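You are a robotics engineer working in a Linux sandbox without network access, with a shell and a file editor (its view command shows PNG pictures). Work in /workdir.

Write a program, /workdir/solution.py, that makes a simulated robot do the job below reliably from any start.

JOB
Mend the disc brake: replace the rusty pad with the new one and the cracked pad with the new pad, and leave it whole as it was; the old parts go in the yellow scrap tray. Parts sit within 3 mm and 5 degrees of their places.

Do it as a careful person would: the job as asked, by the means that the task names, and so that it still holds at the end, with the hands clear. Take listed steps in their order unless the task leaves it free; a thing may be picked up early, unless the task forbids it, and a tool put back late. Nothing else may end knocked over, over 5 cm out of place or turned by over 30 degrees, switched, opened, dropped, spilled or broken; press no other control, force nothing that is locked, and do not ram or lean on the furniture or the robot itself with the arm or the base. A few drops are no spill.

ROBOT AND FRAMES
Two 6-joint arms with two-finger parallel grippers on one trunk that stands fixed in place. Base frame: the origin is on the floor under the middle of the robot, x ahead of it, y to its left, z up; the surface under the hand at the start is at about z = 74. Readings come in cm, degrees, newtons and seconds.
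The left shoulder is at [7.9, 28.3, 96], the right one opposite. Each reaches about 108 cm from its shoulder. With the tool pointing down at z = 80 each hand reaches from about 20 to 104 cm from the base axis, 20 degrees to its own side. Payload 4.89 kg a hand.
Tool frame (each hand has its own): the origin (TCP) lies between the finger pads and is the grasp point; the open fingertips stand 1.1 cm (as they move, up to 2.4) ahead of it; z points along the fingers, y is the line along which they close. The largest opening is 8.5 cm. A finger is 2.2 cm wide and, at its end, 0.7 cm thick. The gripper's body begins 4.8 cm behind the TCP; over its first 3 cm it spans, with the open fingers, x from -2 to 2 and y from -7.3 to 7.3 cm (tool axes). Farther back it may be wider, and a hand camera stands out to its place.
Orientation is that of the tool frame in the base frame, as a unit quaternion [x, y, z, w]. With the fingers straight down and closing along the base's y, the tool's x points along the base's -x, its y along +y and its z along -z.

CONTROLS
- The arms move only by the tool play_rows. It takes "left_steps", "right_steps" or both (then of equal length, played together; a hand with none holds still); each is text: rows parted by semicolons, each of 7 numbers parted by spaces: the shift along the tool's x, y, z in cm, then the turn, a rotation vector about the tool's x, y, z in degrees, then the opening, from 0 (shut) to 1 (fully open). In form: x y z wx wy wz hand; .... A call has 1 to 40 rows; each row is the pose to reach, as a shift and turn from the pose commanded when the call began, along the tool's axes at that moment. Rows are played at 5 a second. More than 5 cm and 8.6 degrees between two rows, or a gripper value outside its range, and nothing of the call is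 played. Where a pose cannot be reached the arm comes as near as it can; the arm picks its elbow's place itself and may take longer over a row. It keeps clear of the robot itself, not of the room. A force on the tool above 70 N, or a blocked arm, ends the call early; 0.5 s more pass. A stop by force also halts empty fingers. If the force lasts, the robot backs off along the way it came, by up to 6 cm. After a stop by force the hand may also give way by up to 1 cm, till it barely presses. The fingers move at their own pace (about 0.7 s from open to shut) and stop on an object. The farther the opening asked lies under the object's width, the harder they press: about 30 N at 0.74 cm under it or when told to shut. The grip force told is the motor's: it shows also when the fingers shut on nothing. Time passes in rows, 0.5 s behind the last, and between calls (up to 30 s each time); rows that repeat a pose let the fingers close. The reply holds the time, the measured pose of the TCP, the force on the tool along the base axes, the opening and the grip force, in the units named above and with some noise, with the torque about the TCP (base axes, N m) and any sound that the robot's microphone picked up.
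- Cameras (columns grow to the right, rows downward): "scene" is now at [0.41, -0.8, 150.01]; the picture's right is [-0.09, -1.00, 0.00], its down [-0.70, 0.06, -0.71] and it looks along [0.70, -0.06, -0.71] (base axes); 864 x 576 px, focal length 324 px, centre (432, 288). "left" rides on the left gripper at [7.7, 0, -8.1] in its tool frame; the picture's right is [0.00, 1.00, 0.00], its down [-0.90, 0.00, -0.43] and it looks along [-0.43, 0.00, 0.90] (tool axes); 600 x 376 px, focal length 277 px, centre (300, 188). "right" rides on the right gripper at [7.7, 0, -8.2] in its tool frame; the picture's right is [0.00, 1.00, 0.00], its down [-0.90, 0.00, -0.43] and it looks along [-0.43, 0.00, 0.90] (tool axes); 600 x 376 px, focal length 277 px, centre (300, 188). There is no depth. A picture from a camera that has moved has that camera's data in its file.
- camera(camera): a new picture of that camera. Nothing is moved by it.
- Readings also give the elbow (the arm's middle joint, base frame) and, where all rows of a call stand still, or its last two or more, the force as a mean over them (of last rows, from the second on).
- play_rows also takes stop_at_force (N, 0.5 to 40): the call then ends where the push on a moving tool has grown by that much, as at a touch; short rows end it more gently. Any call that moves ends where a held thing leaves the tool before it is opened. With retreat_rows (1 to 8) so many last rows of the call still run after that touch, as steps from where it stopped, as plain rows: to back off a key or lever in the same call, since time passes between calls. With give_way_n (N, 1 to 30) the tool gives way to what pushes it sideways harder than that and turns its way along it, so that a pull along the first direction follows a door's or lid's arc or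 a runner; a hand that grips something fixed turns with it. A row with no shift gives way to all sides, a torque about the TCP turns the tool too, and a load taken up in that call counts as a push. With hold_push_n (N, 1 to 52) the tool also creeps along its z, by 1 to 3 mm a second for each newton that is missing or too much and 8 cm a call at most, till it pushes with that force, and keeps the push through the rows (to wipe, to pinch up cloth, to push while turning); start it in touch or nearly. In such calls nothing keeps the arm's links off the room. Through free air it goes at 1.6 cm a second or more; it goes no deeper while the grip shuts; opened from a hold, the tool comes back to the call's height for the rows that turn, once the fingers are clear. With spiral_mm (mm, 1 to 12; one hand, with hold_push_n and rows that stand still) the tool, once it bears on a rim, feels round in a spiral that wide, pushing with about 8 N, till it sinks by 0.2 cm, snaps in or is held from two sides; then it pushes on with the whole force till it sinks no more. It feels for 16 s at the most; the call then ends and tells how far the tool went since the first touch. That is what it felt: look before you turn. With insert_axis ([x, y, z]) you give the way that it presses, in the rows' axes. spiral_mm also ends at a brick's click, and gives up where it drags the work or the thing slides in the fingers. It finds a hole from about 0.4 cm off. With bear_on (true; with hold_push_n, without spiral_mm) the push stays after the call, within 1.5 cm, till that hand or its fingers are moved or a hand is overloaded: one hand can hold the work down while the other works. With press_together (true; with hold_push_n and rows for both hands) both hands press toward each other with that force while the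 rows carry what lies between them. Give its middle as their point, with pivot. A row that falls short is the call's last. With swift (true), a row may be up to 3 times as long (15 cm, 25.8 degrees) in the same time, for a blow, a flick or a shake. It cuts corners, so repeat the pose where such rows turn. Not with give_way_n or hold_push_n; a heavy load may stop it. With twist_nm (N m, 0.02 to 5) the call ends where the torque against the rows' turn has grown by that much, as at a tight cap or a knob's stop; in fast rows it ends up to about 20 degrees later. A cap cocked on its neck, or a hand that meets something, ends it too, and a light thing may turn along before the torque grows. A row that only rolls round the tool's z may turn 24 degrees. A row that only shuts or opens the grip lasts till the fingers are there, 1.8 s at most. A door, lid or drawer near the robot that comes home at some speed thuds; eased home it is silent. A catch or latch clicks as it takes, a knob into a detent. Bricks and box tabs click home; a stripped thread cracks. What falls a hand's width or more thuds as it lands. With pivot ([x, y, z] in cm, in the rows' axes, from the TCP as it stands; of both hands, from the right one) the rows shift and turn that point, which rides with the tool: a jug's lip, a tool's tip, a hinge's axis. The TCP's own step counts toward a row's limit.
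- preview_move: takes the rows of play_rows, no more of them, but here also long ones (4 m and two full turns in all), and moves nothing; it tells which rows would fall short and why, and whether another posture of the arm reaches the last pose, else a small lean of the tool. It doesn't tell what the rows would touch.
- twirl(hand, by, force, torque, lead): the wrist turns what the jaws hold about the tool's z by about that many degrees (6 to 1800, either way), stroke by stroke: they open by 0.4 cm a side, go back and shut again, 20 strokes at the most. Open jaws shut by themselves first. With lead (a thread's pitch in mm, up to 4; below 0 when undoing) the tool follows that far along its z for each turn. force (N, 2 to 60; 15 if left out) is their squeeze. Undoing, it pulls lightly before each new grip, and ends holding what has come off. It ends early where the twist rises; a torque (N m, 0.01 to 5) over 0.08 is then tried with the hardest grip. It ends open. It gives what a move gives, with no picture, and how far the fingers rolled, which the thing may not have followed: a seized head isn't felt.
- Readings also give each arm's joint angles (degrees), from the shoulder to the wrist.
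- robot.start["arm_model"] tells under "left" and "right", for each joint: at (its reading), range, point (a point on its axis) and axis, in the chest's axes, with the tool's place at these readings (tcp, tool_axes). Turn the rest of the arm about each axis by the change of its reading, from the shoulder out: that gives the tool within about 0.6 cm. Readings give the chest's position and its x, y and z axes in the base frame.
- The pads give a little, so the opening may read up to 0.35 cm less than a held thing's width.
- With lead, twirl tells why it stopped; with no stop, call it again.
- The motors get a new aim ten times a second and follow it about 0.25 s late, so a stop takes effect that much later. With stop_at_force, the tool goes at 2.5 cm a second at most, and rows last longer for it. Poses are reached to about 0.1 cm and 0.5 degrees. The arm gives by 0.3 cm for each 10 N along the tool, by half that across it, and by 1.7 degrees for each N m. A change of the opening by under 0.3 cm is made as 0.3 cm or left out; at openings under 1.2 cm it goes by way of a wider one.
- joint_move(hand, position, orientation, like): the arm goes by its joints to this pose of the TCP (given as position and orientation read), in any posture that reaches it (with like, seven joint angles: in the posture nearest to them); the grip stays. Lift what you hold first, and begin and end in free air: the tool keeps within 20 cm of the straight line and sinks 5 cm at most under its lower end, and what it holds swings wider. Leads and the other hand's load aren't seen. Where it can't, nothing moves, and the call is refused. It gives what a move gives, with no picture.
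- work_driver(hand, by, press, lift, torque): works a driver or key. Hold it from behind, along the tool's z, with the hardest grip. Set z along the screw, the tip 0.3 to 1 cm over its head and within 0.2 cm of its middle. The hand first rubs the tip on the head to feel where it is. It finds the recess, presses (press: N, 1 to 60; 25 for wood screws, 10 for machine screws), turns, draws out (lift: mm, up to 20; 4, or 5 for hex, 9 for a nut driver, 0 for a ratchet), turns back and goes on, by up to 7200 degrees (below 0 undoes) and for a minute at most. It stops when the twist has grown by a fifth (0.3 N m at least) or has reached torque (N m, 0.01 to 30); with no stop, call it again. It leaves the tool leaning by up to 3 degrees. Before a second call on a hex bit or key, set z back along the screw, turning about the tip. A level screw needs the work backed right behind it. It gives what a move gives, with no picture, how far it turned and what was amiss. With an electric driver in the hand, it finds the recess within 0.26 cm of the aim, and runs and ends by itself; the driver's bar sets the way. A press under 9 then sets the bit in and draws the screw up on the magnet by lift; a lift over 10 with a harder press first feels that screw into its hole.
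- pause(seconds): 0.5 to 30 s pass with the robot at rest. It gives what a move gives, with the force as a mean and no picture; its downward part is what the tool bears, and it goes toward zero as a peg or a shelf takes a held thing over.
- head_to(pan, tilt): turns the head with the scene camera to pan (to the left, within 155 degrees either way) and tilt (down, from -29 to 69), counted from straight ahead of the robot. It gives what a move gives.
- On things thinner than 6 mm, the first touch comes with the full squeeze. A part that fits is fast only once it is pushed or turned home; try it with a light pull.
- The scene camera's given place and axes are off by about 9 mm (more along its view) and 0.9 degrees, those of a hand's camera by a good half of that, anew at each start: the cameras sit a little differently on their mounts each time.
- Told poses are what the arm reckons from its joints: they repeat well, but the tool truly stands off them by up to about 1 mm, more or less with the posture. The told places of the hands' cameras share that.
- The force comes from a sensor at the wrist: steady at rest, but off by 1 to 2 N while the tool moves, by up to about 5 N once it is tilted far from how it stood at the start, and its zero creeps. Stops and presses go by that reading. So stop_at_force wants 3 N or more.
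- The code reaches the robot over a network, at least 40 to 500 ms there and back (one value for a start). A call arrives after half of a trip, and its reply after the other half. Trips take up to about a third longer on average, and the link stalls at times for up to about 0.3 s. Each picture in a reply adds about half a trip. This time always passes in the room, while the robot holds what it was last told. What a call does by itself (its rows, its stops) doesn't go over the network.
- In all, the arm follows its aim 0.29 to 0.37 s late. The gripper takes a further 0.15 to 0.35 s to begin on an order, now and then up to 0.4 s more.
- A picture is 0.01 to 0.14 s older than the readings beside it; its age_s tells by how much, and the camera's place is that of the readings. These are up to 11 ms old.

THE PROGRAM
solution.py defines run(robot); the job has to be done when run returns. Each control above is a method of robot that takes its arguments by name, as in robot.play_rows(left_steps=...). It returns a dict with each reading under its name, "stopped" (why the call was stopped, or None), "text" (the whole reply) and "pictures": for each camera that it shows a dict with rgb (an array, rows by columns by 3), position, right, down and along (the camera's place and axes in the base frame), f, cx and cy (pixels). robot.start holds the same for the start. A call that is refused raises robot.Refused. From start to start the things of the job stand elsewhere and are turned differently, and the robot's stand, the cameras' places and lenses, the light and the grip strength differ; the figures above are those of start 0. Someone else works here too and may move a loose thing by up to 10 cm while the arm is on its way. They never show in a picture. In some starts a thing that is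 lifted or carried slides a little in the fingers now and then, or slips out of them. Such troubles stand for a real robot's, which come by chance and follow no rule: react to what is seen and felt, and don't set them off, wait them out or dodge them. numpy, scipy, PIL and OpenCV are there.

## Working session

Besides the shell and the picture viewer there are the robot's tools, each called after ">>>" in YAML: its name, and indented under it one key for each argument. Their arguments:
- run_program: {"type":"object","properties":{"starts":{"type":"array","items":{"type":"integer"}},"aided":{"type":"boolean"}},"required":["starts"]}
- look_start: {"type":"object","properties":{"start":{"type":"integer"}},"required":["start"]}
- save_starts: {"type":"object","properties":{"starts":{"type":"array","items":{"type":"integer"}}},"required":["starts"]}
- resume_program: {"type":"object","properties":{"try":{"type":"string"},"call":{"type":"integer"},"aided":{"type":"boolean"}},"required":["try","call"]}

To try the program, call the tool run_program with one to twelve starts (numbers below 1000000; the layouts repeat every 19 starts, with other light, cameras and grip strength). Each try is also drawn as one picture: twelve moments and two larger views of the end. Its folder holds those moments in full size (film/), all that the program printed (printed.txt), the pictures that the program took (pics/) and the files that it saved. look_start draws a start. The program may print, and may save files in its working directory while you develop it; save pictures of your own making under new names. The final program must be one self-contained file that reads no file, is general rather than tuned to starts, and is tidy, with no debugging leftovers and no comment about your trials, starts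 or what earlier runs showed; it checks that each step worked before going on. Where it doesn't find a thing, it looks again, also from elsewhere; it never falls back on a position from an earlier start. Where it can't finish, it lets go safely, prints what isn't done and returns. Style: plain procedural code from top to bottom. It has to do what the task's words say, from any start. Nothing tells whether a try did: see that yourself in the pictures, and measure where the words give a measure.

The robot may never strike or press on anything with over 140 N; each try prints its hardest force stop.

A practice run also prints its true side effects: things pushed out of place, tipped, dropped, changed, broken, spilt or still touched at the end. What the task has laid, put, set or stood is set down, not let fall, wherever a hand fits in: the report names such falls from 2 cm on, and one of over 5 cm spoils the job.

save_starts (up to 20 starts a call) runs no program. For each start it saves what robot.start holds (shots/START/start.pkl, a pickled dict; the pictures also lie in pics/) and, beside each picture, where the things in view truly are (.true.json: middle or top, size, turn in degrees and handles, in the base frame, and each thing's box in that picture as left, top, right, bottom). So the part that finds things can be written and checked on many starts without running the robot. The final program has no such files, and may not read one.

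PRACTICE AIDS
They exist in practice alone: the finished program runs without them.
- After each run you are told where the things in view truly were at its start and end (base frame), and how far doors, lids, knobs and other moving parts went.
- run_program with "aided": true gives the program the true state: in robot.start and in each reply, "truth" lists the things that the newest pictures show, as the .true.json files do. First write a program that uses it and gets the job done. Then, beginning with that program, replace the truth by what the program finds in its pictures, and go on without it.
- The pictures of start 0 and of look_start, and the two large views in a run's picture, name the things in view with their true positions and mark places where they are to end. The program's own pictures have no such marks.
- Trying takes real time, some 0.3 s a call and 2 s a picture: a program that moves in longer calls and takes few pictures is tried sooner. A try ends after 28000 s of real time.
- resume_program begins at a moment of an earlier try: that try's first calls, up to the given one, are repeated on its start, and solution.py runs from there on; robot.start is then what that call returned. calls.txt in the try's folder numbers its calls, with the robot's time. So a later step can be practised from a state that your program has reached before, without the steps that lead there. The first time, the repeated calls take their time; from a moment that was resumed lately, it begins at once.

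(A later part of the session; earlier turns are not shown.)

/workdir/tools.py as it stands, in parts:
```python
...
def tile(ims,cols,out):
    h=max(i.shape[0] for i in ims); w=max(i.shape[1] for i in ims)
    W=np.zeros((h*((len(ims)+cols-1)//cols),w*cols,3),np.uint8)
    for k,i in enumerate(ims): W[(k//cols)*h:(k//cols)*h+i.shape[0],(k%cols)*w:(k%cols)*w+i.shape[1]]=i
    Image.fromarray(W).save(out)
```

```bash
cd /workdir && cat src/d_arm.py dev.py lay.py
```

```text
# ---------------------------------------------------------------- reach and room

def joints_for(hand, place):
    """The six joint angles that put the tool at a place, or None."""
    arm = state["arms"][hand]
    bearing = np.degrees(np.arctan2(*(place[:3, 3] - arm["point"][0])[1::-1]))
    angles = arm["at"].copy()
    angles[0] = bearing + (-12 if hand == "left" else 12)
    angles[5] = angles[0] - split(place)[1]
    for _ in range(30):
        chain, axes, points = np.eye(4), [], []
        for axis, point, change in zip(arm["axis"], arm["point"], np.radians(angles - arm["at"])):
            axes.append(chain[:3, :3] @ axis)
            points.append(apply(chain, point))
            joint = np.eye(4)
            joint[:3, :3] = cv2.Rodrigues(axis * change)[0]
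            joint[:3, 3] = point - joint[:3, :3] @ point
            chain = chain @ joint
        now, axes = chain @ arm["tool"], np.array(axes)
        error = np.r_[place[:3, 3] - now[:3, 3], 20 * np.radians(rotation_vector(place @ inverse(now)))]
        if np.linalg.norm(error) < 0.05:
            angles[5] = wrap(angles[5])
            return angles
        jacobian = np.r_[np.cross(axes, now[:3, 3] - points).T, 20 * axes.T]
        change = np.degrees(np.linalg.solve(jacobian.T @ jacobian + 0.5 * np.eye(6), jacobian.T @ error))
        angles += change * min(1, 20 / abs(change).max())
    return None


def ease(hand, places):
    """Degrees by which the arm stays off its limits and its stretched postures at these places."""
    least, limits = 90, state["arms"][hand]["range"]
    for place in places:
        angles = joints_for(hand, place)
        if angles is None:
            return -1
        least = min(least, angles[2], 80 - abs(angles[4] - 90) + 10,
                    2 * (angles - limits[:, 0])[[0, 1, 3, 5]].min(), 2 * (limits[:, 1] - angles).min())
    return least


def hand_shape(opening):
    """Points over the fingers, body and camera of a hand, in its tool frame."""
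    half = opening / 2
    parts = [box(2.0, half + 3.4, (-7.8, -3.2)), box(4.0, 4.5, (-20, -7.8)), box((4, 10.2), 2.4, (-11.5, -7.2))]
    for s in SIDES:
        parts += [box(1.1, (s * half, s * (half + 0.75)), (0.8, 2.4)),
                  box(1.1, (s * half, s * (half + 1.4)), (-1.6, 0.8)),
                  box(1.6, (s * half, s * (half + 2.6)), (-3.2, -1.6))]
    return filled(parts)


def filled(model):
    spans = [[np.linspace(a, b, int((b - a) / 1.4) + 2) for a, b in zip(low, high)] for low, high, _ in model]
    return np.vstack([list(itertools.product(*s)) for s in spans])


def clearance(points, skip=()):
    """The least distance from these points to the known things on the table."""
    least = 99.0
    for name, place in state["places"].items():
        if name not in skip:
            lows, highs = (np.array([part[k] for part in state["models"][name]]) for k in (0, 1))
            local = apply(inverse(place), points)[:, None]
            gaps = np.maximum(lows - local, local - highs)
            least = min(least, (np.linalg.norm(np.maximum(gaps, 0), axis=2) + np.minimum(gaps.max(2), 0)).min())
    return least


def room(places, opening, skip=()):
    """How far a hand at these places keeps from the table and the things on it."""
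    points = np.vstack([apply(place, hand_shape(opening)) for place in places])
    return min(clearance(points, skip), points[:, 2].min() - TABLE + 0.5)


def choose(options, what):
    """The first of (choice, hand, places, room) that is comfortable, else the least awkward."""
    best = (0, None)
    for choice, hand, places, gap in options:
        merit = min(gap / 0.6, 1) if gap > 0.6 * best[0] else 0
        merit = merit and min(merit, (ease(hand, places) - 6) / 22)
        if merit >= 1:
            return choice
        best = max(best, (merit, choice), key=lambda entry: entry[0])
    if best[1] is None:
        raise Trouble(f"no arm has the reach and the room to {what}")
    return best[1]


def raised(place, load=None):
    """The place, lifted until the hand and its load would pass over everything."""
    points = hand_shape(8.5) if load is None else np.vstack([hand_shape(2), filled(load)])
    return shift(z=max(0, TABLE + 13 - apply(place, points)[:, 2].min())) @ place


# ---------------------------------------------------------------- moving

def reading(hand, name):
    return np.array(state["reply"][f"{hand}_{name}"])


def tool(hand):
    place = shift(*reading(hand, "position"))
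    place[:3, :3] = Rotation.from_quat(reading(hand, "orientation")).as_matrix()
    return place


def load_on(hand, axes):
    """Force and torque on the tool, along the axes of a place."""
    force = state["reply"].get(f"{hand}_mean force", reading(hand, "force"))
    return np.array([force, reading(hand, "torque")]) @ axes[:3, :3]


def split(place):
    """A tool's orientation as its tilt from straight down and its heading."""
    axis = np.cross(-UP, place[:3, 2])
    tilt = axis * np.arccos(np.clip(-place[2, 2], -1, 1)) / max(np.linalg.norm(axis), 1e-9)
    upright = Rotation.from_rotvec(-tilt).apply(-place[:3, 0])
    return tilt, np.degrees(np.arctan2(upright[1], upright[0]))


def play(hand, rows, **options):
    """Play rows of shift and turn; False if a touch ended them early."""
    text = ";".join(" ".join(f"{value:.4f}" for value in (*row, state["grip"][hand])) for row in rows)
    state["reply"] = state["robot"].play_rows(**{f"{hand}_steps": text}, **options)
    stopped = state["reply"]["stopped"]
    if state["held"][hand] and (reading(hand, "opening") < 0.25 or "left the tool" in (stopped or "")):
        state["held"][hand] = None
        raise Dropped("a part slipped out of the fingers")
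    if stopped and "stop_at_force" not in options:
        raise Trouble(stopped)
    return not stopped


def move(hand, goal, step=4.0, guard=None, rest=2):
    """Go straight to the goal; with a guard, stop at a touch of that force and return False."""
    start = tool(hand)
    (tilt_from, heading), (tilt_to, final) = split(start), split(goal)
    swing = wrap(final - heading)
    angles = joints_for(hand, goal) if abs(swing) > 20 else None
    if angles is not None:
        now = reading(hand, "joint angles")
        swing += 360 * round((angles[0] - angles[5] - now[0] + now[6] - swing) / 360)
    angle = abs(swing) + np.degrees(np.linalg.norm(tilt_to - tilt_from))
    distance = np.linalg.norm(goal[:3, 3] - start[:3, 3])
    needed = max(distance / step, angle / min(8, 12 * step))
    legs = int(needed / 22) + 1
    count = int(np.ceil(1.5 * needed / legs + 0.01))
    last = start
    for leg in range(legs):
        rows, back = [], inverse(last)
        for t in np.arange(1, count + 1) / count:
            t = (leg + t * t * (3 - 2 * t)) / legs
            last = shift(*start[:3, 3] + t * (goal - start)[:3, 3])
            last[:3, :3] = Rotation.from_rotvec(tilt_from + t * (tilt_to - tilt_from)).as_matrix()
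            last = last @ pointing(heading + t * swing)
            rows.append([*(back @ last)[:3, 3], *rotation_vector(back @ last)])
        if not play(hand, rows + rows[-1:] * rest, **({"stop_at_force": guard} if guard else {})):
            return False
    return True


def settle(hand, goal, step=4.0, within=0.05):
    """Go through free air to the goal and take out what is left of the error."""
    for _ in range(3):
        move(hand, goal, step, rest=3)
        error = inverse(goal) @ tool(hand)
        off = max(np.linalg.norm(error[:3, 3]), np.linalg.norm(rotation_vector(error)) / 5)
        if off < within:
            break
    if off > 0.5 + within:
        raise Trouble(f"the {hand} arm fell short of a pose")


def travel(hand, goal, within=0.05):
    """Go up, over the things on the table and down to the goal."""
    start, load = tool(hand), state["held"][hand]
    between = inverse(start) @ goal
    if np.linalg.norm((goal - start)[:2, 3]) > 1.5 or np.linalg.norm(rotation_vector(between)) > 6:
        for place, high in ((start, raised(start, load)), (goal, raised(goal, load))):
            if high[2, 3] > place[2, 3] + 0.3:
                move(hand, high, rest=0)
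    settle(hand, goal, within=within)


def set_fingers(hand, opening):
    state["grip"][hand] = min(opening / 8.5, 1.0)
    play(hand, [np.zeros(6)] * 6)


def park(hand):
    place = shift(50, 46 if hand == "left" else -46, TABLE + 33) @ pointing(0)
    if np.linalg.norm((tool(hand) - place)[:3, 3]) > 2:
        travel(hand, place, within=1)


import pickle, glob, time, json
from PIL import Image
from tools import tile
import lay
state={'mount':{}}
for f in ('a_geo','b_models','c_see'): exec(open('/workdir/src/%s.py'%f).read())
np.set_printoptions(suppress=True,linewidth=200,precision=2)
def reset():
    for n in ('left','right','scene'): state['mount'][n]=np.zeros(6)
reset()
def lv(f,cam=None):
    r=pickle.load(open(f,'rb')); cam=cam or list(r['pictures'])[0]
    o=r.get('readings',r).get(cam+'_opening',8.5)
    v=make_view(cam,r['pictures'][cam],o); v['raw']=r['pictures'][cam]['rgb']; v['truth']=r.get('truth'); return v
def draw(v,model,place,s=2,span=1.5,crop=None):
    im=cv2.resize(v['raw'],None,fx=s,fy=s,interpolation=cv2.INTER_CUBIC)
    P,O,C=outline(model,apply(inverse(place),camera_place(v)[:3,3]),.3)
    pp=project(v,apply(place,P))
    for q in pp: cv2.circle(im,(int((q[0]*s-.5)*16),int((q[1]*s-.5)*16)),10,(255,0,255),-1,cv2.LINE_AA,4)
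    f=borders(v,model,place,span)
    for q in f[1]: cv2.circle(im,(int((q[0]*s-.5)*16),int((q[1]*s-.5)*16)),12,(0,255,0),-1,cv2.LINE_AA,4)
    if crop:
        c=((pp.min(0)+pp.max(0))/2*s).astype(int); c=np.clip(c,crop,np.array(im.shape[1::-1])-crop); im=im[c[1]-crop:c[1]+crop,c[0]-crop:c[0]+crop]
    return im
from tools import *
import glob
def layout(s):
    t=[]
    for f in glob.glob('shots/%d/pics/*.true.json'%s):
        x=json.load(open(f)); t+=x.get('things',x) if isinstance(x,dict) else x
    st=pickle.load(open('shots/%d/start.pkl'%s,'rb'))
    g=lambda n:list({tuple(x.get('centre',x.get('top'))[:2]):x for x in t if x['name']==n}.values())
    rk=np.mean([x['centre'] for x in g('new pad')],0)
    c=g('red brake caliper')[0]; a=(g('pad spring')[0]['yaw']+90)
    tr=g('yellow scrap tray'); tr=(*tr[0].get('centre',tr[0].get('top'))[:2],tr[0]['yaw']+90) if tr else None
    return dict(cal=(*c['centre'][:2],a),rack=tuple(rk[:2].round(1).tolist()),tray=tr,leaf=[(*x['centre'][:2],x['yaw'],x['size']) for x in g('brake leaflet')],foot=c['foot_top_z'],start=st)
if __name__=='__main__':
    ims=[]
    for s in range(19):
        L=layout(s); st=L.pop('start'); print(s,L,st['chest position'])
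        rk=L['rack']
        ims.append(rect(st['pictures']['scene'],frame(rk[0]-10.5,rk[1]-31,-90),2,76,(-14,14),(-12,12),10,100))
    tile(ims,5,'v/a.png')
```

```bash
cd /workdir && cat lib1.py && cat e6.py e8.py e9.py e10.py
```

```text
import numpy as np, cv2, pickle
from scipy.spatial.transform import Rotation as Rot
from PIL import Image
S={}
def init(robot):
    S['robot']=robot; S['r']=robot.start
    S['o']={h:(0 if robot.start[h+'_finger_force']>10 else min(1,robot.start[h+'_opening']/8.5)) for h in ('left','right')}
def rot(ax,d): return Rot.from_euler(ax,d,degrees=True).as_matrix()
def ori(a,head=0,pitch=0,lean=0):
    return rot('z',a)@rot('y',-lean)@rot('z',head)@rot('y',-pitch)@np.diag([-1.,1,-1])
def pose(h): return np.array(S['r'][h+'_position']),Rot.from_quat(S['r'][h+'_orientation']).as_matrix()
def force(h): return np.array(S['r'].get(h+'_mean force',S['r'][h+'_force']))
def play(h,rows,**kw):
    S['r']=S['robot'].play_rows(**{h+'_steps':';'.join(' '.join('%.4f'%v for v in row) for row in rows)},**kw)
    return S['r']
def nudge(h,d,w=(0,0,0),step=4.0,hold=2,o=None,**kw):
    p,R=pose(h)
    if o is not None: S['o'][h]=o
    d=R.T@np.array(d,float); w=R.T@np.array(w,float)
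    n=int(min(40-hold,max(1,np.ceil(max(np.linalg.norm(d)/step,np.linalg.norm(w)/7.5)))))
    rows=[[*(d*(i+1)/n),*(w*(i+1)/n),S['o'][h]] for i in range(n)]
    return play(h,rows+rows[-1:]*hold,**kw)
def go(h,p,R=None,fine=0,**kw):
    R=pose(h)[1] if R is None else R
    for k in range(1+fine):
        p0,R0=pose(h); w=Rot.from_matrix(R@R0.T).as_rotvec(degrees=True)
        if k and np.linalg.norm(p-p0)<0.04 and np.linalg.norm(w)<0.2: break
        r=nudge(h,p-p0,w,**kw)
        if r['stopped']: print('STOP',h,r['stopped'][:90]); break
    p0,R0=pose(h)
    if np.linalg.norm(p-p0)>0.5 and not r['stopped']: print('SHORT',h,(p0-p).round(2))
    return r
def say(h,tag=''):
    r=S['r']; print(tag,h,'t=%.1f'%r['clock'],r[h+'_position'],'F',force(h).round(1),'T',r[h+'_torque'],'open',r[h+'_opening'],r[h+'_finger_force'],(r['stopped'] or '')[:80],[l for l in r['text'].split('\n') if not l.startswith(('left','right','chest','head','clock','stopped'))])
def frame(x,y,th,z=0):
    T=np.eye(4); T[:3,:3]=rot('z',th); T[:3,3]=[x,y,z]; return T
def at(T,*x): return T[:3,:3]@np.array(x,float)+T[:3,3]
def things(r):
    t=r.get('truth') or []
    if isinstance(t,dict): t=t.get('things',t)
    return [x for x in t if 'centre' in x]
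def truth(r,words=('pad','caliper')):
    print('     ','; '.join('%s %s %s %s'%(th['name'],th['centre'],th['yaw'],th['tilt']) for th in things(r) if any(w in th['name'] for w in words)))
def shot(h,name,words=None):
    r=S['robot'].camera(camera=h); r['readings']={k:v for k,v in S['r'].items() if k!='pictures'}; pickle.dump(r,open(name+'.pkl','wb')); Image.fromarray(r['pictures'][h]['rgb']).save(name+'.png')
    if words: truth(r,words)
    return r
CAM=np.array([7.7,0,-8.1]); ALONG=np.array([-0.43,0,0.903])
def look(h,target,dist,R,name,words=None,o=None):
    go(h,np.array(target)-R@(CAM+ALONG*dist),R,o=o,hold=3)
    return shot(h,name,words)
def caliper(r):
    t={x['name']:x for x in things(r)}
    c=t['red brake caliper']; a=t['rusty pad']['yaw']-90 if 'rusty pad' in t else c['yaw']-90
    return frame(*c['centre'][:2],a),a
def padgrip(P,pitch):
    R=P[:3,:3]@ori(0,0,pitch); s,c=np.sin(np.radians(pitch)),np.cos(np.radians(pitch))
    ahead=(1.2-.25-1.1*s)/c
    return at(P,0,0,1.2)-R[:,2]*(2.4-ahead),R
def hold(T,a):
    RL=ori(a,-90,20,15)
    tip=at(T,-3.87,1.2,83.3); pl=tip-RL@np.array([1.1,0,2.4])
    go('left',pl+[0,0,8],RL,o=0)
    go('left',pl+[0,0,1])
    nudge('left',[0,0,-2],step=.3,stop_at_force=5,hold=0)
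    play('left',[[0]*7]*10,hold_push_n=40,bear_on=True,insert_axis=list(RL.T@[0,0,-1.])); say('left','press')
def edgegrip(P,pitch,head=-90):
    R=P[:3,:3]@ori(0,head,pitch); s,c=np.sin(np.radians(pitch)),np.cos(np.radians(pitch))
    ahead=(1.2-.25-1.1*s)/c
    return at(P,0,0,1.2)-R[:,2]*(2.35-ahead),R

def hold(T,a):
    RL=ori(a,-90,20,15)
    tip=at(T,-3.87,1.2,83.3); pl=tip-RL@np.array([1.1,0,2.4])
    go('left',pl+[0,0,8],RL,o=0)
    go('left',pl+[0,0,1])
    nudge('left',[0,0,-2],step=.3,stop_at_force=5,hold=0)
    play('left',[[0]*7]*10,hold_push_n=40,bear_on=True,insert_axis=list(RL.T@[0,0,-1.])); say('left','press')
def run(robot):
    init(robot)
    T,a=frame(79.25,14.05,-6),-6; C=T[:3,:3]
    hold(T,a)
    for k,u in enumerate((-2,2)):
        R=ori(a,90,30,20); z=R[:,2]
        g=at(T,u,-4.75,82.4)-z*1.75
        go('right',g-6*z,R,o=.26,fine=1)
        go('right',g,R,step=1,stop_at_force=6)
        nudge('right',[0,0,0],o=0,hold=5); say('right','grip')
        shot('right','g%d'%k)
        g=pose('right')[0]; Fs=[]
        for i in range(60):
            F=C.T@force('right') if i else np.zeros(3)
            d=-(C.T@(pose('right')[0]-g))[1]
            if d>8.2: break
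            nudge('right',C@[F[0]*.014,-.15 if d<.15 else -.5 if d<4.5 else -1,F[2]*.014],hold=3,step=.25)
            Fs.append((round(d,1),(C.T@force('right')).round(1).tolist()))
        print(Fs)
        shot('right','out%d'%k,['pin'])
        B=frame(71.1,-3.5,0); R=ori(0,90,30,20)
        p=at(B,u,-3.1-.3-1.4,75.75)-R[:,2]*1.75
        nudge('right',[0,0,2])
        go('right',p+[0,0,9],R); go('right',p+[0,0,2],R,fine=1)
        shot('right','over%d'%k,['pin'])
        nudge('right',[0,0,-3],step=.15,stop_at_force=3,hold=0); say('right','touch')
        shot('right','down%d'%k,['pin'])
        nudge('right',[0,0,0],o=.26,hold=5)
        nudge('right',-R[:,2]*6,step=1)
        shot('right','laid%d'%k,['pin'])
        nudge('right',[0,0,8])
    nudge('left',[0,0,8],step=1)
    look('right',[71.1,-4,76],13,ori(0,0,-25),'blocktop',['pin'],o=1)
    look('right',[71.1,-4,76],14,ori(0,0,20),'blockfront',['pin'])
    go('right',np.array([60,-30,100.]),ori(0,60))
    R=ori(a,-90,0)
    go('left',at(T,0,0,83.5+2.4+5),R,o=.33,fine=1)
    shot('left','s0',['spring'])
    go('left',at(T,0,0,83.5+2.35),R,step=1,stop_at_force=5); say('left')
    nudge('left',[0,0,0],o=0,hold=5); say('left','grip')
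    shot('left','s1',['spring'])
    nudge('left',[0,0,6],step=.5); say('left','lift')
    shot('left','s2',['spring'])
    go('left',np.array([66,27,90.]),ori(0,-90))
    go('left',np.array([66,27,80.]))
    shot('left','s3',['spring'])
    look('right',[66,27,78],20,ori(0,60,30),'s3r',['spring'])
    nudge('left',[0,0,-3],step=.15,stop_at_force=3,hold=0); say('left','touch')
    nudge('left',[0,0,0],o=.4,hold=5)
    nudge('left',[0,0,6],step=1)
    shot('left','s4',['spring'])
    go('right',np.array([60,-30,100.]),ori(0,60))
    look('left',[66,27,75],13,ori(0,-90,25),'s5',['spring'],o=1)
    nudge('left',[0,0,12])
    look('left',at(T,0,0,83),14,ori(a,0,-15),'nospring',['pad'])
def tq(h): return np.array(S['r'][h+'_torque'])
def run(robot):
    init(robot)
    T,a=frame(79.3,14.03,-6),-6; C=T[:3,:3]; h='left'
    for side in (-1,1):
        P=frame(81.5,27.5+side*3.35,0,81.1)
        p,R=edgegrip(P,15)
        go(h,p+[0,0,12],R,o=.38); go(h,p+[0,0,3],R,fine=1)
        go(h,p,R,step=.5,stop_at_force=5)
        nudge(h,[0,0,0],o=0,hold=5); say(h,'grip')
        nudge(h,[0,0,4],step=.5); nudge(h,[0,0,9]); 
        p0,R=edgegrip(T@frame(0,side*1.83,0,83.3),15)
        du=.2*side; go(h,p0+[0,0,10.5],R)
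        for k in range(6):
            p=p0+C@[du,-side*.3,0]
            go(h,p+[0,0,6.8],R,fine=2,hold=4); f0,t0=force(h),tq(h)
            if k==0: shot(h,'o%d'%side,['new'])
            go(h,p+[0,0,6.05],R,step=.1,hold=5)
            f,t=C.T@(force(h)-f0),C.T@(tq(h)-t0)
            print(du,(C.T@(pose(h)[0]-p0)).round(2),f.round(1),t.round(2))
            if f[2]<2: break
            du+=.07*np.sign(t[1])
            nudge(h,[0,0,.7])
        for d in ([du,-side*.3,5.6],[du,side*.15,5.6],[du,side*.15,4.5],[du,side*.05,3.5],[du,side*.03,2],[du,side*.03,.5],[du,side*.03,-.3]):
            r=go(h,p0+C@d,R,step=.15,stop_at_force=5,hold=4)
            print((C.T@(pose(h)[0]-p0)).round(2),(C.T@(force(h)-f0)).round(1),(C.T@(tq(h)-t0)).round(2))
        shot(h,'d%d'%side,['new','cal'])
        nudge(h,[0,0,0],o=.38,hold=5)
        nudge(h,[0,0,4],step=1)
        shot(h,'u%d'%side,['new','cal'])
        nudge(h,[0,0,6])
    look('left',at(T,0,0,83),15,ori(a,0,-22),'pads',['new'],o=.4)
    nudge(h,[0,0,6])
    R=ori(0,-90)
    go(h,np.array([66,27,92.]),R); go(h,np.array([66,27,81.]),R,fine=1)
    shot(h,'s0',['spring'])
    go(h,np.array([66,27,78.08]),R,step=.5,stop_at_force=5)
    nudge(h,[0,0,0],o=0,hold=5); say(h,'grip')
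    nudge(h,[0,0,14])
    R=ori(a,-90,0); p=at(T,0,0,85.85)
    go(h,p+[0,0,6],R); go(h,p+[0,0,4.2],R,fine=2)
    shot(h,'s1',['spring'])
    go(h,p+[0,0,-.3],R,step=.15,stop_at_force=3,hold=0); say(h,'down');print((C.T@(pose(h)[0]-p)).round(2))
    shot(h,'s2',['spring','new'])
    nudge(h,[0,0,0],o=.33,hold=5); nudge(h,[0,0,6],step=1)
    shot(h,'s3',['pad spring','new'])
    hold(T,a)
def tq(h): return np.array(S['r'][h+'_torque'])
def run(robot):
    init(robot); h='right'
    T,a=frame(79.37,14.0,-6),-6; C=T[:3,:3]
    for k,(u,pg) in enumerate(((2,[72.55,-9.17,77.34]),(-2,[68.5,-9.15,77.3]))):
        R=ori(0,90,30,20); z=R[:,2]; pg=np.array(pg)
        go(h,pg-6*z+[0,0,8],R,o=.26); go(h,pg-4*z,R,fine=1)
        shot(h,'b%d'%k,['pad pin'])
        go(h,pg,R,step=1,stop_at_force=6,fine=1)
        nudge(h,[0,0,0],o=0,hold=5); say(h,'grip')
        nudge(h,[0,0,9],step=1)
        R=ori(a,90,30,20); z=R[:,2]
        g=at(T,u,-4.75,82.4)-z*1.75
        go(h,g+C@[0,-9,1],R); go(h,g+C@[0,-7.4,0],R,fine=2,hold=4)
        shot(h,'p%d'%k,['pad pin'])
        f0,t0=force(h),tq(h); lat=np.zeros(3)
        for d in np.r_[np.arange(7,.1,-.4),0,-.1,-.2,-.3]:
            r=go(h,g+C@([0,-d,0]+lat),R,step=.2,hold=3,stop_at_force=12)
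            F=C.T@(force(h)-f0)
            print('%.1f'%d,(C.T@(pose(h)[0]-g)).round(2),F.round(1),(C.T@(tq(h)-t0)).round(2))
            lat+=F*[.014,0,.014]
            if F[1]<-24 or (r['stopped'] and d>4): break
            if abs(d-6.2)<.01: shot(h,'q%d'%k,['pad pin'])
        shot(h,'e%d'%k,['pad pin','new','pad spring','cal'])
        if d>1: return
        nudge(h,[0,0,0],o=.26,hold=5)
        nudge(h,-z*6,step=1)
        shot(h,'f%d'%k,['pad pin','new','pad spring','cal'])
def tq(h): return np.array(S['r'][h+'_torque'])
def run(robot):
    init(robot); h='right'
    T,a=frame(79.37,14.0,-6),-6; C=T[:3,:3]
    R=ori(a,90,30,20); z=R[:,2]
    g=at(T,-2,-4.75,82.4)-z*1.75
    for k in range(16):
        F=C.T@force(h)-[.7,1,.5]
        r=nudge(h,C@[F[0]*.01,.4,F[2]*.01],step=.1,hold=3)
        print((C.T@(pose(h)[0]-g)).round(2),(C.T@force(h)).round(1),(C.T@tq(h)).round(2),r['right_opening'],'L',r['left_position'],r['left_force'])
        if k%3==2: shot(h,'e%d'%k,['pad pin','cal'])
        if abs(F[1])>38 or (C.T@(pose(h)[0]-g))[1]>.3: break
    shot(h,'e',['pad pin','new','pad spring','cal'])
```

View /workdir/start0/pics/000_scene.png

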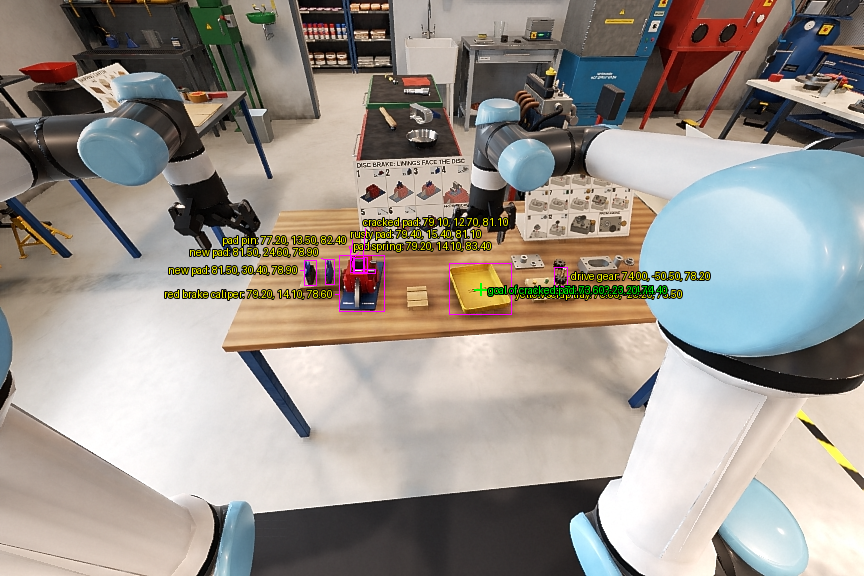

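```bash
cd /workdir && ls runs runs/017_start0 runs/010_start0 runs/015_start0 && cat tools.py && python lay.py | cut -c1-220
```

```text
runs:
002_start0
003_start0
004_start0
005_start0
006_start0
007_start0
007_start1
007_start10
007_start11
007_start2
007_start3
007_start4
007_start5
007_start6
007_start7
007_start8
007_start9
008_start1
009_start11
009_start15
009_start16
009_start2
009_start5
009_start7
009_start8
009_start9
010_start0
011_start0
012_start0
013_start0
014_start0
015_start0
016_start0
017_start0

runs/010_start0:
blockfront.pkl
blockfront.png
blocktop.pkl
blocktop.png
calls.txt
down0.pkl
down0.png
down1.pkl
down1.png
film
film.png
g0.pkl
g0.png
g1.pkl
g1.png
laid0.pkl
laid0.png
laid1.pkl
laid1.png
nospring.pkl
nospring.png
out0.pkl
out0.png
out1.pkl
out1.png
over0.pkl
over0.png
over1.pkl
over1.png
pics
printed.txt
s0.pkl
s0.png
s1.pkl
s1.png
s2.pkl
s2.png
s3.pkl
s3.png
s3r.pkl
s3r.png
s4.pkl
s4.png
s5.pkl
s5.png
solution.py

runs/015_start0:
calls.txt
d-1.pkl
d-1.png
d1.pkl
d1.png
film
film.png
o-1.pkl
o-1.png
o1.pkl
o1.png
pads.pkl
pads.png
pics
printed.txt
s0.pkl
s0.png
s1.pkl
s1.png
s2.pkl
s2.png
s3.pkl
s3.png
solution.py
u-1.pkl
u-1.png
u1.pkl
u1.png

runs/017_start0:
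calls.txt
e.pkl
e.png
e2.pkl
e2.png
e5.pkl
e5.png
e8.pkl
e8.png
film
film.png
pics
printed.txt
solution.py
import numpy as np, cv2, pickle, json
from PIL import Image
from scipy.spatial.transform import Rotation as Rot
def load(f,cam=None):
    if f.endswith('.pkl'):
        r=pickle.load(open(f,'rb')); return r['pictures'][cam or list(r['pictures'])[0]]
    p=json.load(open(f[:-4]+'.json')); p['rgb']=np.array(Image.open(f).convert('RGB')); return p
def proj(p,X):
    d=np.asarray(X,float)-np.array(p['position']); z=d@np.array(p['along'])
    return np.stack([p['cx']+p['f']*(d@np.array(p['right']))/z,p['cy']+p['f']*(d@np.array(p['down']))/z],-1)
def frame(x,y,th,z=0):
    T=np.eye(4); T[:3,:3]=Rot.from_euler('z',th,degrees=True).as_matrix(); T[:3,3]=[x,y,z]; return T
def rect(p,T,axis,val,ra,rb,s=60,grid=1):
    # plane with coordinate 'axis' = val; the other two axes are a (right) and b (up)
    oa=[i for i in range(3) if i!=axis]
    a=np.arange(ra[0],ra[1],1/s); b=np.arange(rb[1],rb[0],-1/s)
    A,B=np.meshgrid(a,b); X=np.zeros(A.shape+(3,)); X[...,oa[0]]=A; X[...,oa[1]]=B; X[...,axis]=val
    uv=(proj(p,X@T[:3,:3].T+T[:3,3])-0.5).astype(np.float32)
    im=cv2.remap(p['rgb'],uv[...,0],uv[...,1],cv2.INTER_CUBIC)
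    ov=im.copy()
    for k in np.arange(np.ceil(ra[0]),ra[1],grid):
        x=int(round((k-ra[0])*s)); cv2.line(ov,(x,0),(x,im.shape[0]),(0,255,0),1); cv2.putText(im,'%g'%k,(x+2,12),0,.45,(255,255,0),1);cv2.putText(ov,'%g'%k,(x+2,12),0,.45,(255,255,0),1)
    for k in np.arange(np.ceil(rb[0]),rb[1],grid):
        y=int(round((rb[1]-k)*s)); cv2.line(ov,(0,y),(im.shape[1],y),(0,255,0),1); cv2.putText(im,'%g'%k,(2,y-2),0,.45,(255,255,0),1);cv2.putText(ov,'%g'%k,(2,y-2),0,.45,(255,255,0),1)
    return cv2.addWeighted(im,.7,ov,.3,0)
def tile(ims,cols,out):
    h=max(i.shape[0] for i in ims); w=max(i.shape[1] for i in ims)
    W=np.zeros((h*((len(ims)+cols-1)//cols),w*cols,3),np.uint8)
    for k,i in enumerate(ims): W[(k//cols)*h:(k//cols)*h+i.shape[0],(k%cols)*w:(k%cols)*w+i.shape[1]]=i
    Image.fromarray(W).save(out)
0 {'cal': (79.2, 14.1, -6.0), 'rack': (81.5, 27.5), 'tray': (73.6, -23.2, 7.0), 'leaf': [], 'foot': [74.0, 83.3]} [0.01, -0.01, 96.0]
1 {'cal': (83.8, 12.2, 21.0), 'rack': (81.5, 27.5), 'tray': (85.4, -6.9, -2.0), 'leaf': [], 'foot': [74.0, 83.3]} [-0.0, -0.02, 96.0]
2 {'cal': (83.8, 13.0, -21.0), 'rack': (86.5, 27.5), 'tray': (89.5, -20.6, 31.0), 'leaf': [], 'foot': [74.0, 83.3]} [-0.0, -0.01, 95.99]
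3 {'cal': (77.1, -4.9, 4.0), 'rack': (81.5, 12.5), 'tray': (75.4, -35.5, 6.0), 'leaf': [], 'foot': [74.0, 83.3]} [-0.01, -0.0, 95.99]
4 {'cal': (82.6, 3.1, 6.0), 'rack': (81.5, 22.5), 'tray': (70.6, -19.9, 0.0), 'leaf': [], 'foot': [74.0, 83.3]} [-0.02, 0.0, 96.01]
5 {'cal': (83.4, -0.9, 22.0), 'rack': (81.5, 17.5), 'tray': (73.0, -28.1, 1.0), 'leaf': [], 'foot': [74.0, 83.3]} [-0.01, 0.0, 96.01]
6 {'cal': (84.4, 11.5, -19.0), 'rack': (86.5, 27.5), 'tray': (86.2, -21.8, -4.0), 'leaf': [], 'foot': [74.0, 83.3]} [0.0, 0.02, 96.0]
7 {'cal': (85.5, 15.6, -7.0), 'rack': (81.5, 32.5), 'tray': (84.6, -10.0, 19.0), 'leaf': [], 'foot': [74.0, 83.3]} [-0.01, 0.01, 95.99]
8 {'cal': (83.5, -9.6, -37.0), 'rack': (81.5, 12.5), 'tray': (85.2, -35.4, -9.0), 'leaf': [], 'foot': [74.0, 83.3]} [0.02, -0.01, 95.98]
9 {'cal': (85.7, 13.9, -43.0), 'rack': (86.5, 32.5), 'tray': (80.3, -16.5, 14.0), 'leaf': [], 'foot': [74.0, 83.3]} [0.01, -0.01, 96.01]
10 {'cal': (78.7, 11.4, -6.0), 'rack': (81.5, 27.5), 'tray': (84.2, -24.4, -15.0), 'leaf': [], 'foot': [74.0, 83.3]} [-0.01, -0.0, 96.0]
11 {'cal': (85.0, 5.3, 15.0), 'rack': (81.5, 22.5), 'tray': (82.2, -22.4, 10.0), 'leaf': [], 'foot': [74.0, 83.3]} [0.0, -0.02, 96.0]
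12 {'cal': (83.6, -1.9, -4.0), 'rack': (81.5, 12.5), 'tray': (84.4, -32.9, -24.0), 'leaf': [], 'foot': [74.0, 83.3]} [0.03, -0.0, 96.0]
13 {'cal': (78.2, 10.9, 0.0), 'rack': (81.5, 32.5), 'tray': (79.0, -15.7, -2.0), 'leaf': [], 'foot': [74.0, 83.3]} [0.0, -0.0, 96.0]
14 {'cal': (82.3, 8.4, -4.0), 'rack': (91.5, 22.5), 'tray': (84.1, -28.7, -6.0), 'leaf': [], 'foot': [74.0, 83.3]} [0.01, 0.0, 95.99]
15 {'cal': (87.5, 10.9, 4.0), 'rack': (86.5, 27.5), 'tray': (84.2, -21.2, 6.0), 'leaf': [], 'foot': [74.0, 83.3]} [-0.0, 0.01, 96.0]
16 {'cal': (80.6, 19.0, -8.0), 'rack': (86.5, 32.5), 'tray': (80.0, -13.8, 13.0), 'leaf': [], 'foot': [74.0, 83.3]} [0.01, 0.0, 96.0]
17 {'cal': (86.2, 4.3, 2.0), 'rack': (81.5, 22.5), 'tray': (85.9, -29.1, 39.0), 'leaf': [], 'foot': [74.0, 83.3]} [-0.01, 0.01, 96.0]
18 {'cal': (83.2, 9.5, 6.0), 'rack': (81.5, 22.5), 'tray': (84.5, -22.9, -37.0), 'leaf': [], 'foot': [74.0, 83.3]} [0.01, 0.0, 95.99]
```

```bash
cd /workdir && python -c "
from tools import *
fs=['runs/010_start0/'+n+'.png' for n in ('g0','out0','over0','laid0','blocktop','s0','s2','s5','nospring')]
tile([np.array(Image.open(f).convert('RGB')) for f in fs],3,'v/a.png')
fs=['runs/015_start0/'+n+'.png' for n in ('o-1','d-1','u1','pads','s0','s1','s2','s3')]+['runs/017_start0/e.png']
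tile([np.array(Image.open(f).convert('RGB')) for f in fs],3,'v/b.png')
"; ls runs/002_start0 runs/016_start0 runs/008_start1; cat t1.py t3.py
```

```text
runs/002_start0:
block.pkl
block.png
calls.txt
film
film.png
front.pkl
front.png
pics
printed.txt
rack.pkl
rack.png
rack2.pkl
rack2.png
sheet.pkl
sheet.png
side1.pkl
side1.png
side2.pkl
side2.png
solution.py
top.pkl
top.png
top0.pkl
top0.png

runs/008_start1:
L0.pkl
L0.png
L1.pkl
L1.png
L2.pkl
L2.png
L3.pkl
L3.png
R1.pkl
R1.png
R2.pkl
R2.png
R3.pkl
R3.png
R4.pkl
R4.png
R5.pkl
R5.png
R6.pkl
R6.png
calls.txt
film
film.png
pics
printed.txt
scene.pkl
scene.png
solution.py
start.pkl

runs/016_start0:
b0.pkl
b0.png
b1.pkl
b1.png
calls.txt
e0.pkl
e0.png
e1.pkl
e1.png
f0.pkl
f0.png
film
film.png
p0.pkl
p0.png
p1.pkl
p1.png
pics
printed.txt
q0.pkl
q0.png
q1.pkl
q1.png
solution.py
from dev import *
ims=[]
for d in sorted(glob.glob('runs/00[89]_*')):
    s=int(d.split('start')[1]); L=lay.layout(s); reset(); t=time.time()
    v=lv(d+'/scene.pkl')
    c,sc=search(v,CALIPER,(80,0,0),36,60,1.5); t1=time.time()-t
    print(s,'scene',(c-L['cal']).round(1),'%.2f'%sc,'%.1fs'%t1)
    for names in (['L0','L1','L2','L3'],['R1','R2','R3','R4']):
        vs=[lv(d+'/%s.pkl'%n) for n in names]; t=time.time()
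        c1,sc=search(vs[0],CALIPER,c,5,15,1)
        P,sh=calibrate(vs,on_table(*c1))
        print('   ',names[0],(flat(P)-L['cal']).round(2),'%.2f %.2f'%(sc,sh),state['mount'][vs[0]['name']],'%.1fs'%(time.time()-t),[(flat(refine([x],CALIPER,flat(P))[0])-flat(P)).round(2).tolist() for x in vs])
        if s==8: ims+=[draw(x,CALIPER,P,1.3,crop=200) for x in vs]
tile(ims,4,'v/a.png')
from dev import *
ims=[]
o=''
for s in range(19):
    L=lay.layout(s); reset(); v=lv('shots/%d/start.pkl'%s,'scene'); rk=np.r_[L['rack'],0]
    c,sc=search(v,BLOCK,(74,-8,0),18,10,.4); o+=' %d %s %.2f;'%(s,(c-rk-[-10.5,-31,0]).round(1),sc)
print(o)
for d in sorted(glob.glob('runs/00[89]_*')):
    s=int(d.split('start')[1]); L=lay.layout(s); reset(); rk=np.r_[L['rack'],0]
    for names in (['L0','L1','L2','L3'],['R1','R2','R3','R4']):
        vs=[lv(d+'/%s.pkl'%n) for n in names]
        calibrate(vs,on_table(*L['cal']))
        for n,v in zip(names,vs):
            for nm,M,tr,st in (('rack',RACK,rk,.4),('tray',TRAY,np.array(L['tray']),1),('blk',BLOCK,rk+[-10.5,-31,0],.3)):
                p=project(v,apply(on_table(*tr),[[0,0,3]]))[0]
                if not(50<p[0]<550 and 35<p[1]<200): continue
                c,sc=search(v,M,tr+[1.3,-1.1,4],6,10,st); P,sh=refine([v],M,c)
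                print(s,n,nm,(flat(P)-tr).round(2),'%.2f %.2f'%(sc,sh))
                if len(ims)<12 and s>1: ims.append(draw(v,M,P,2,crop=190))
tile(ims,4,'v/a.png')
```

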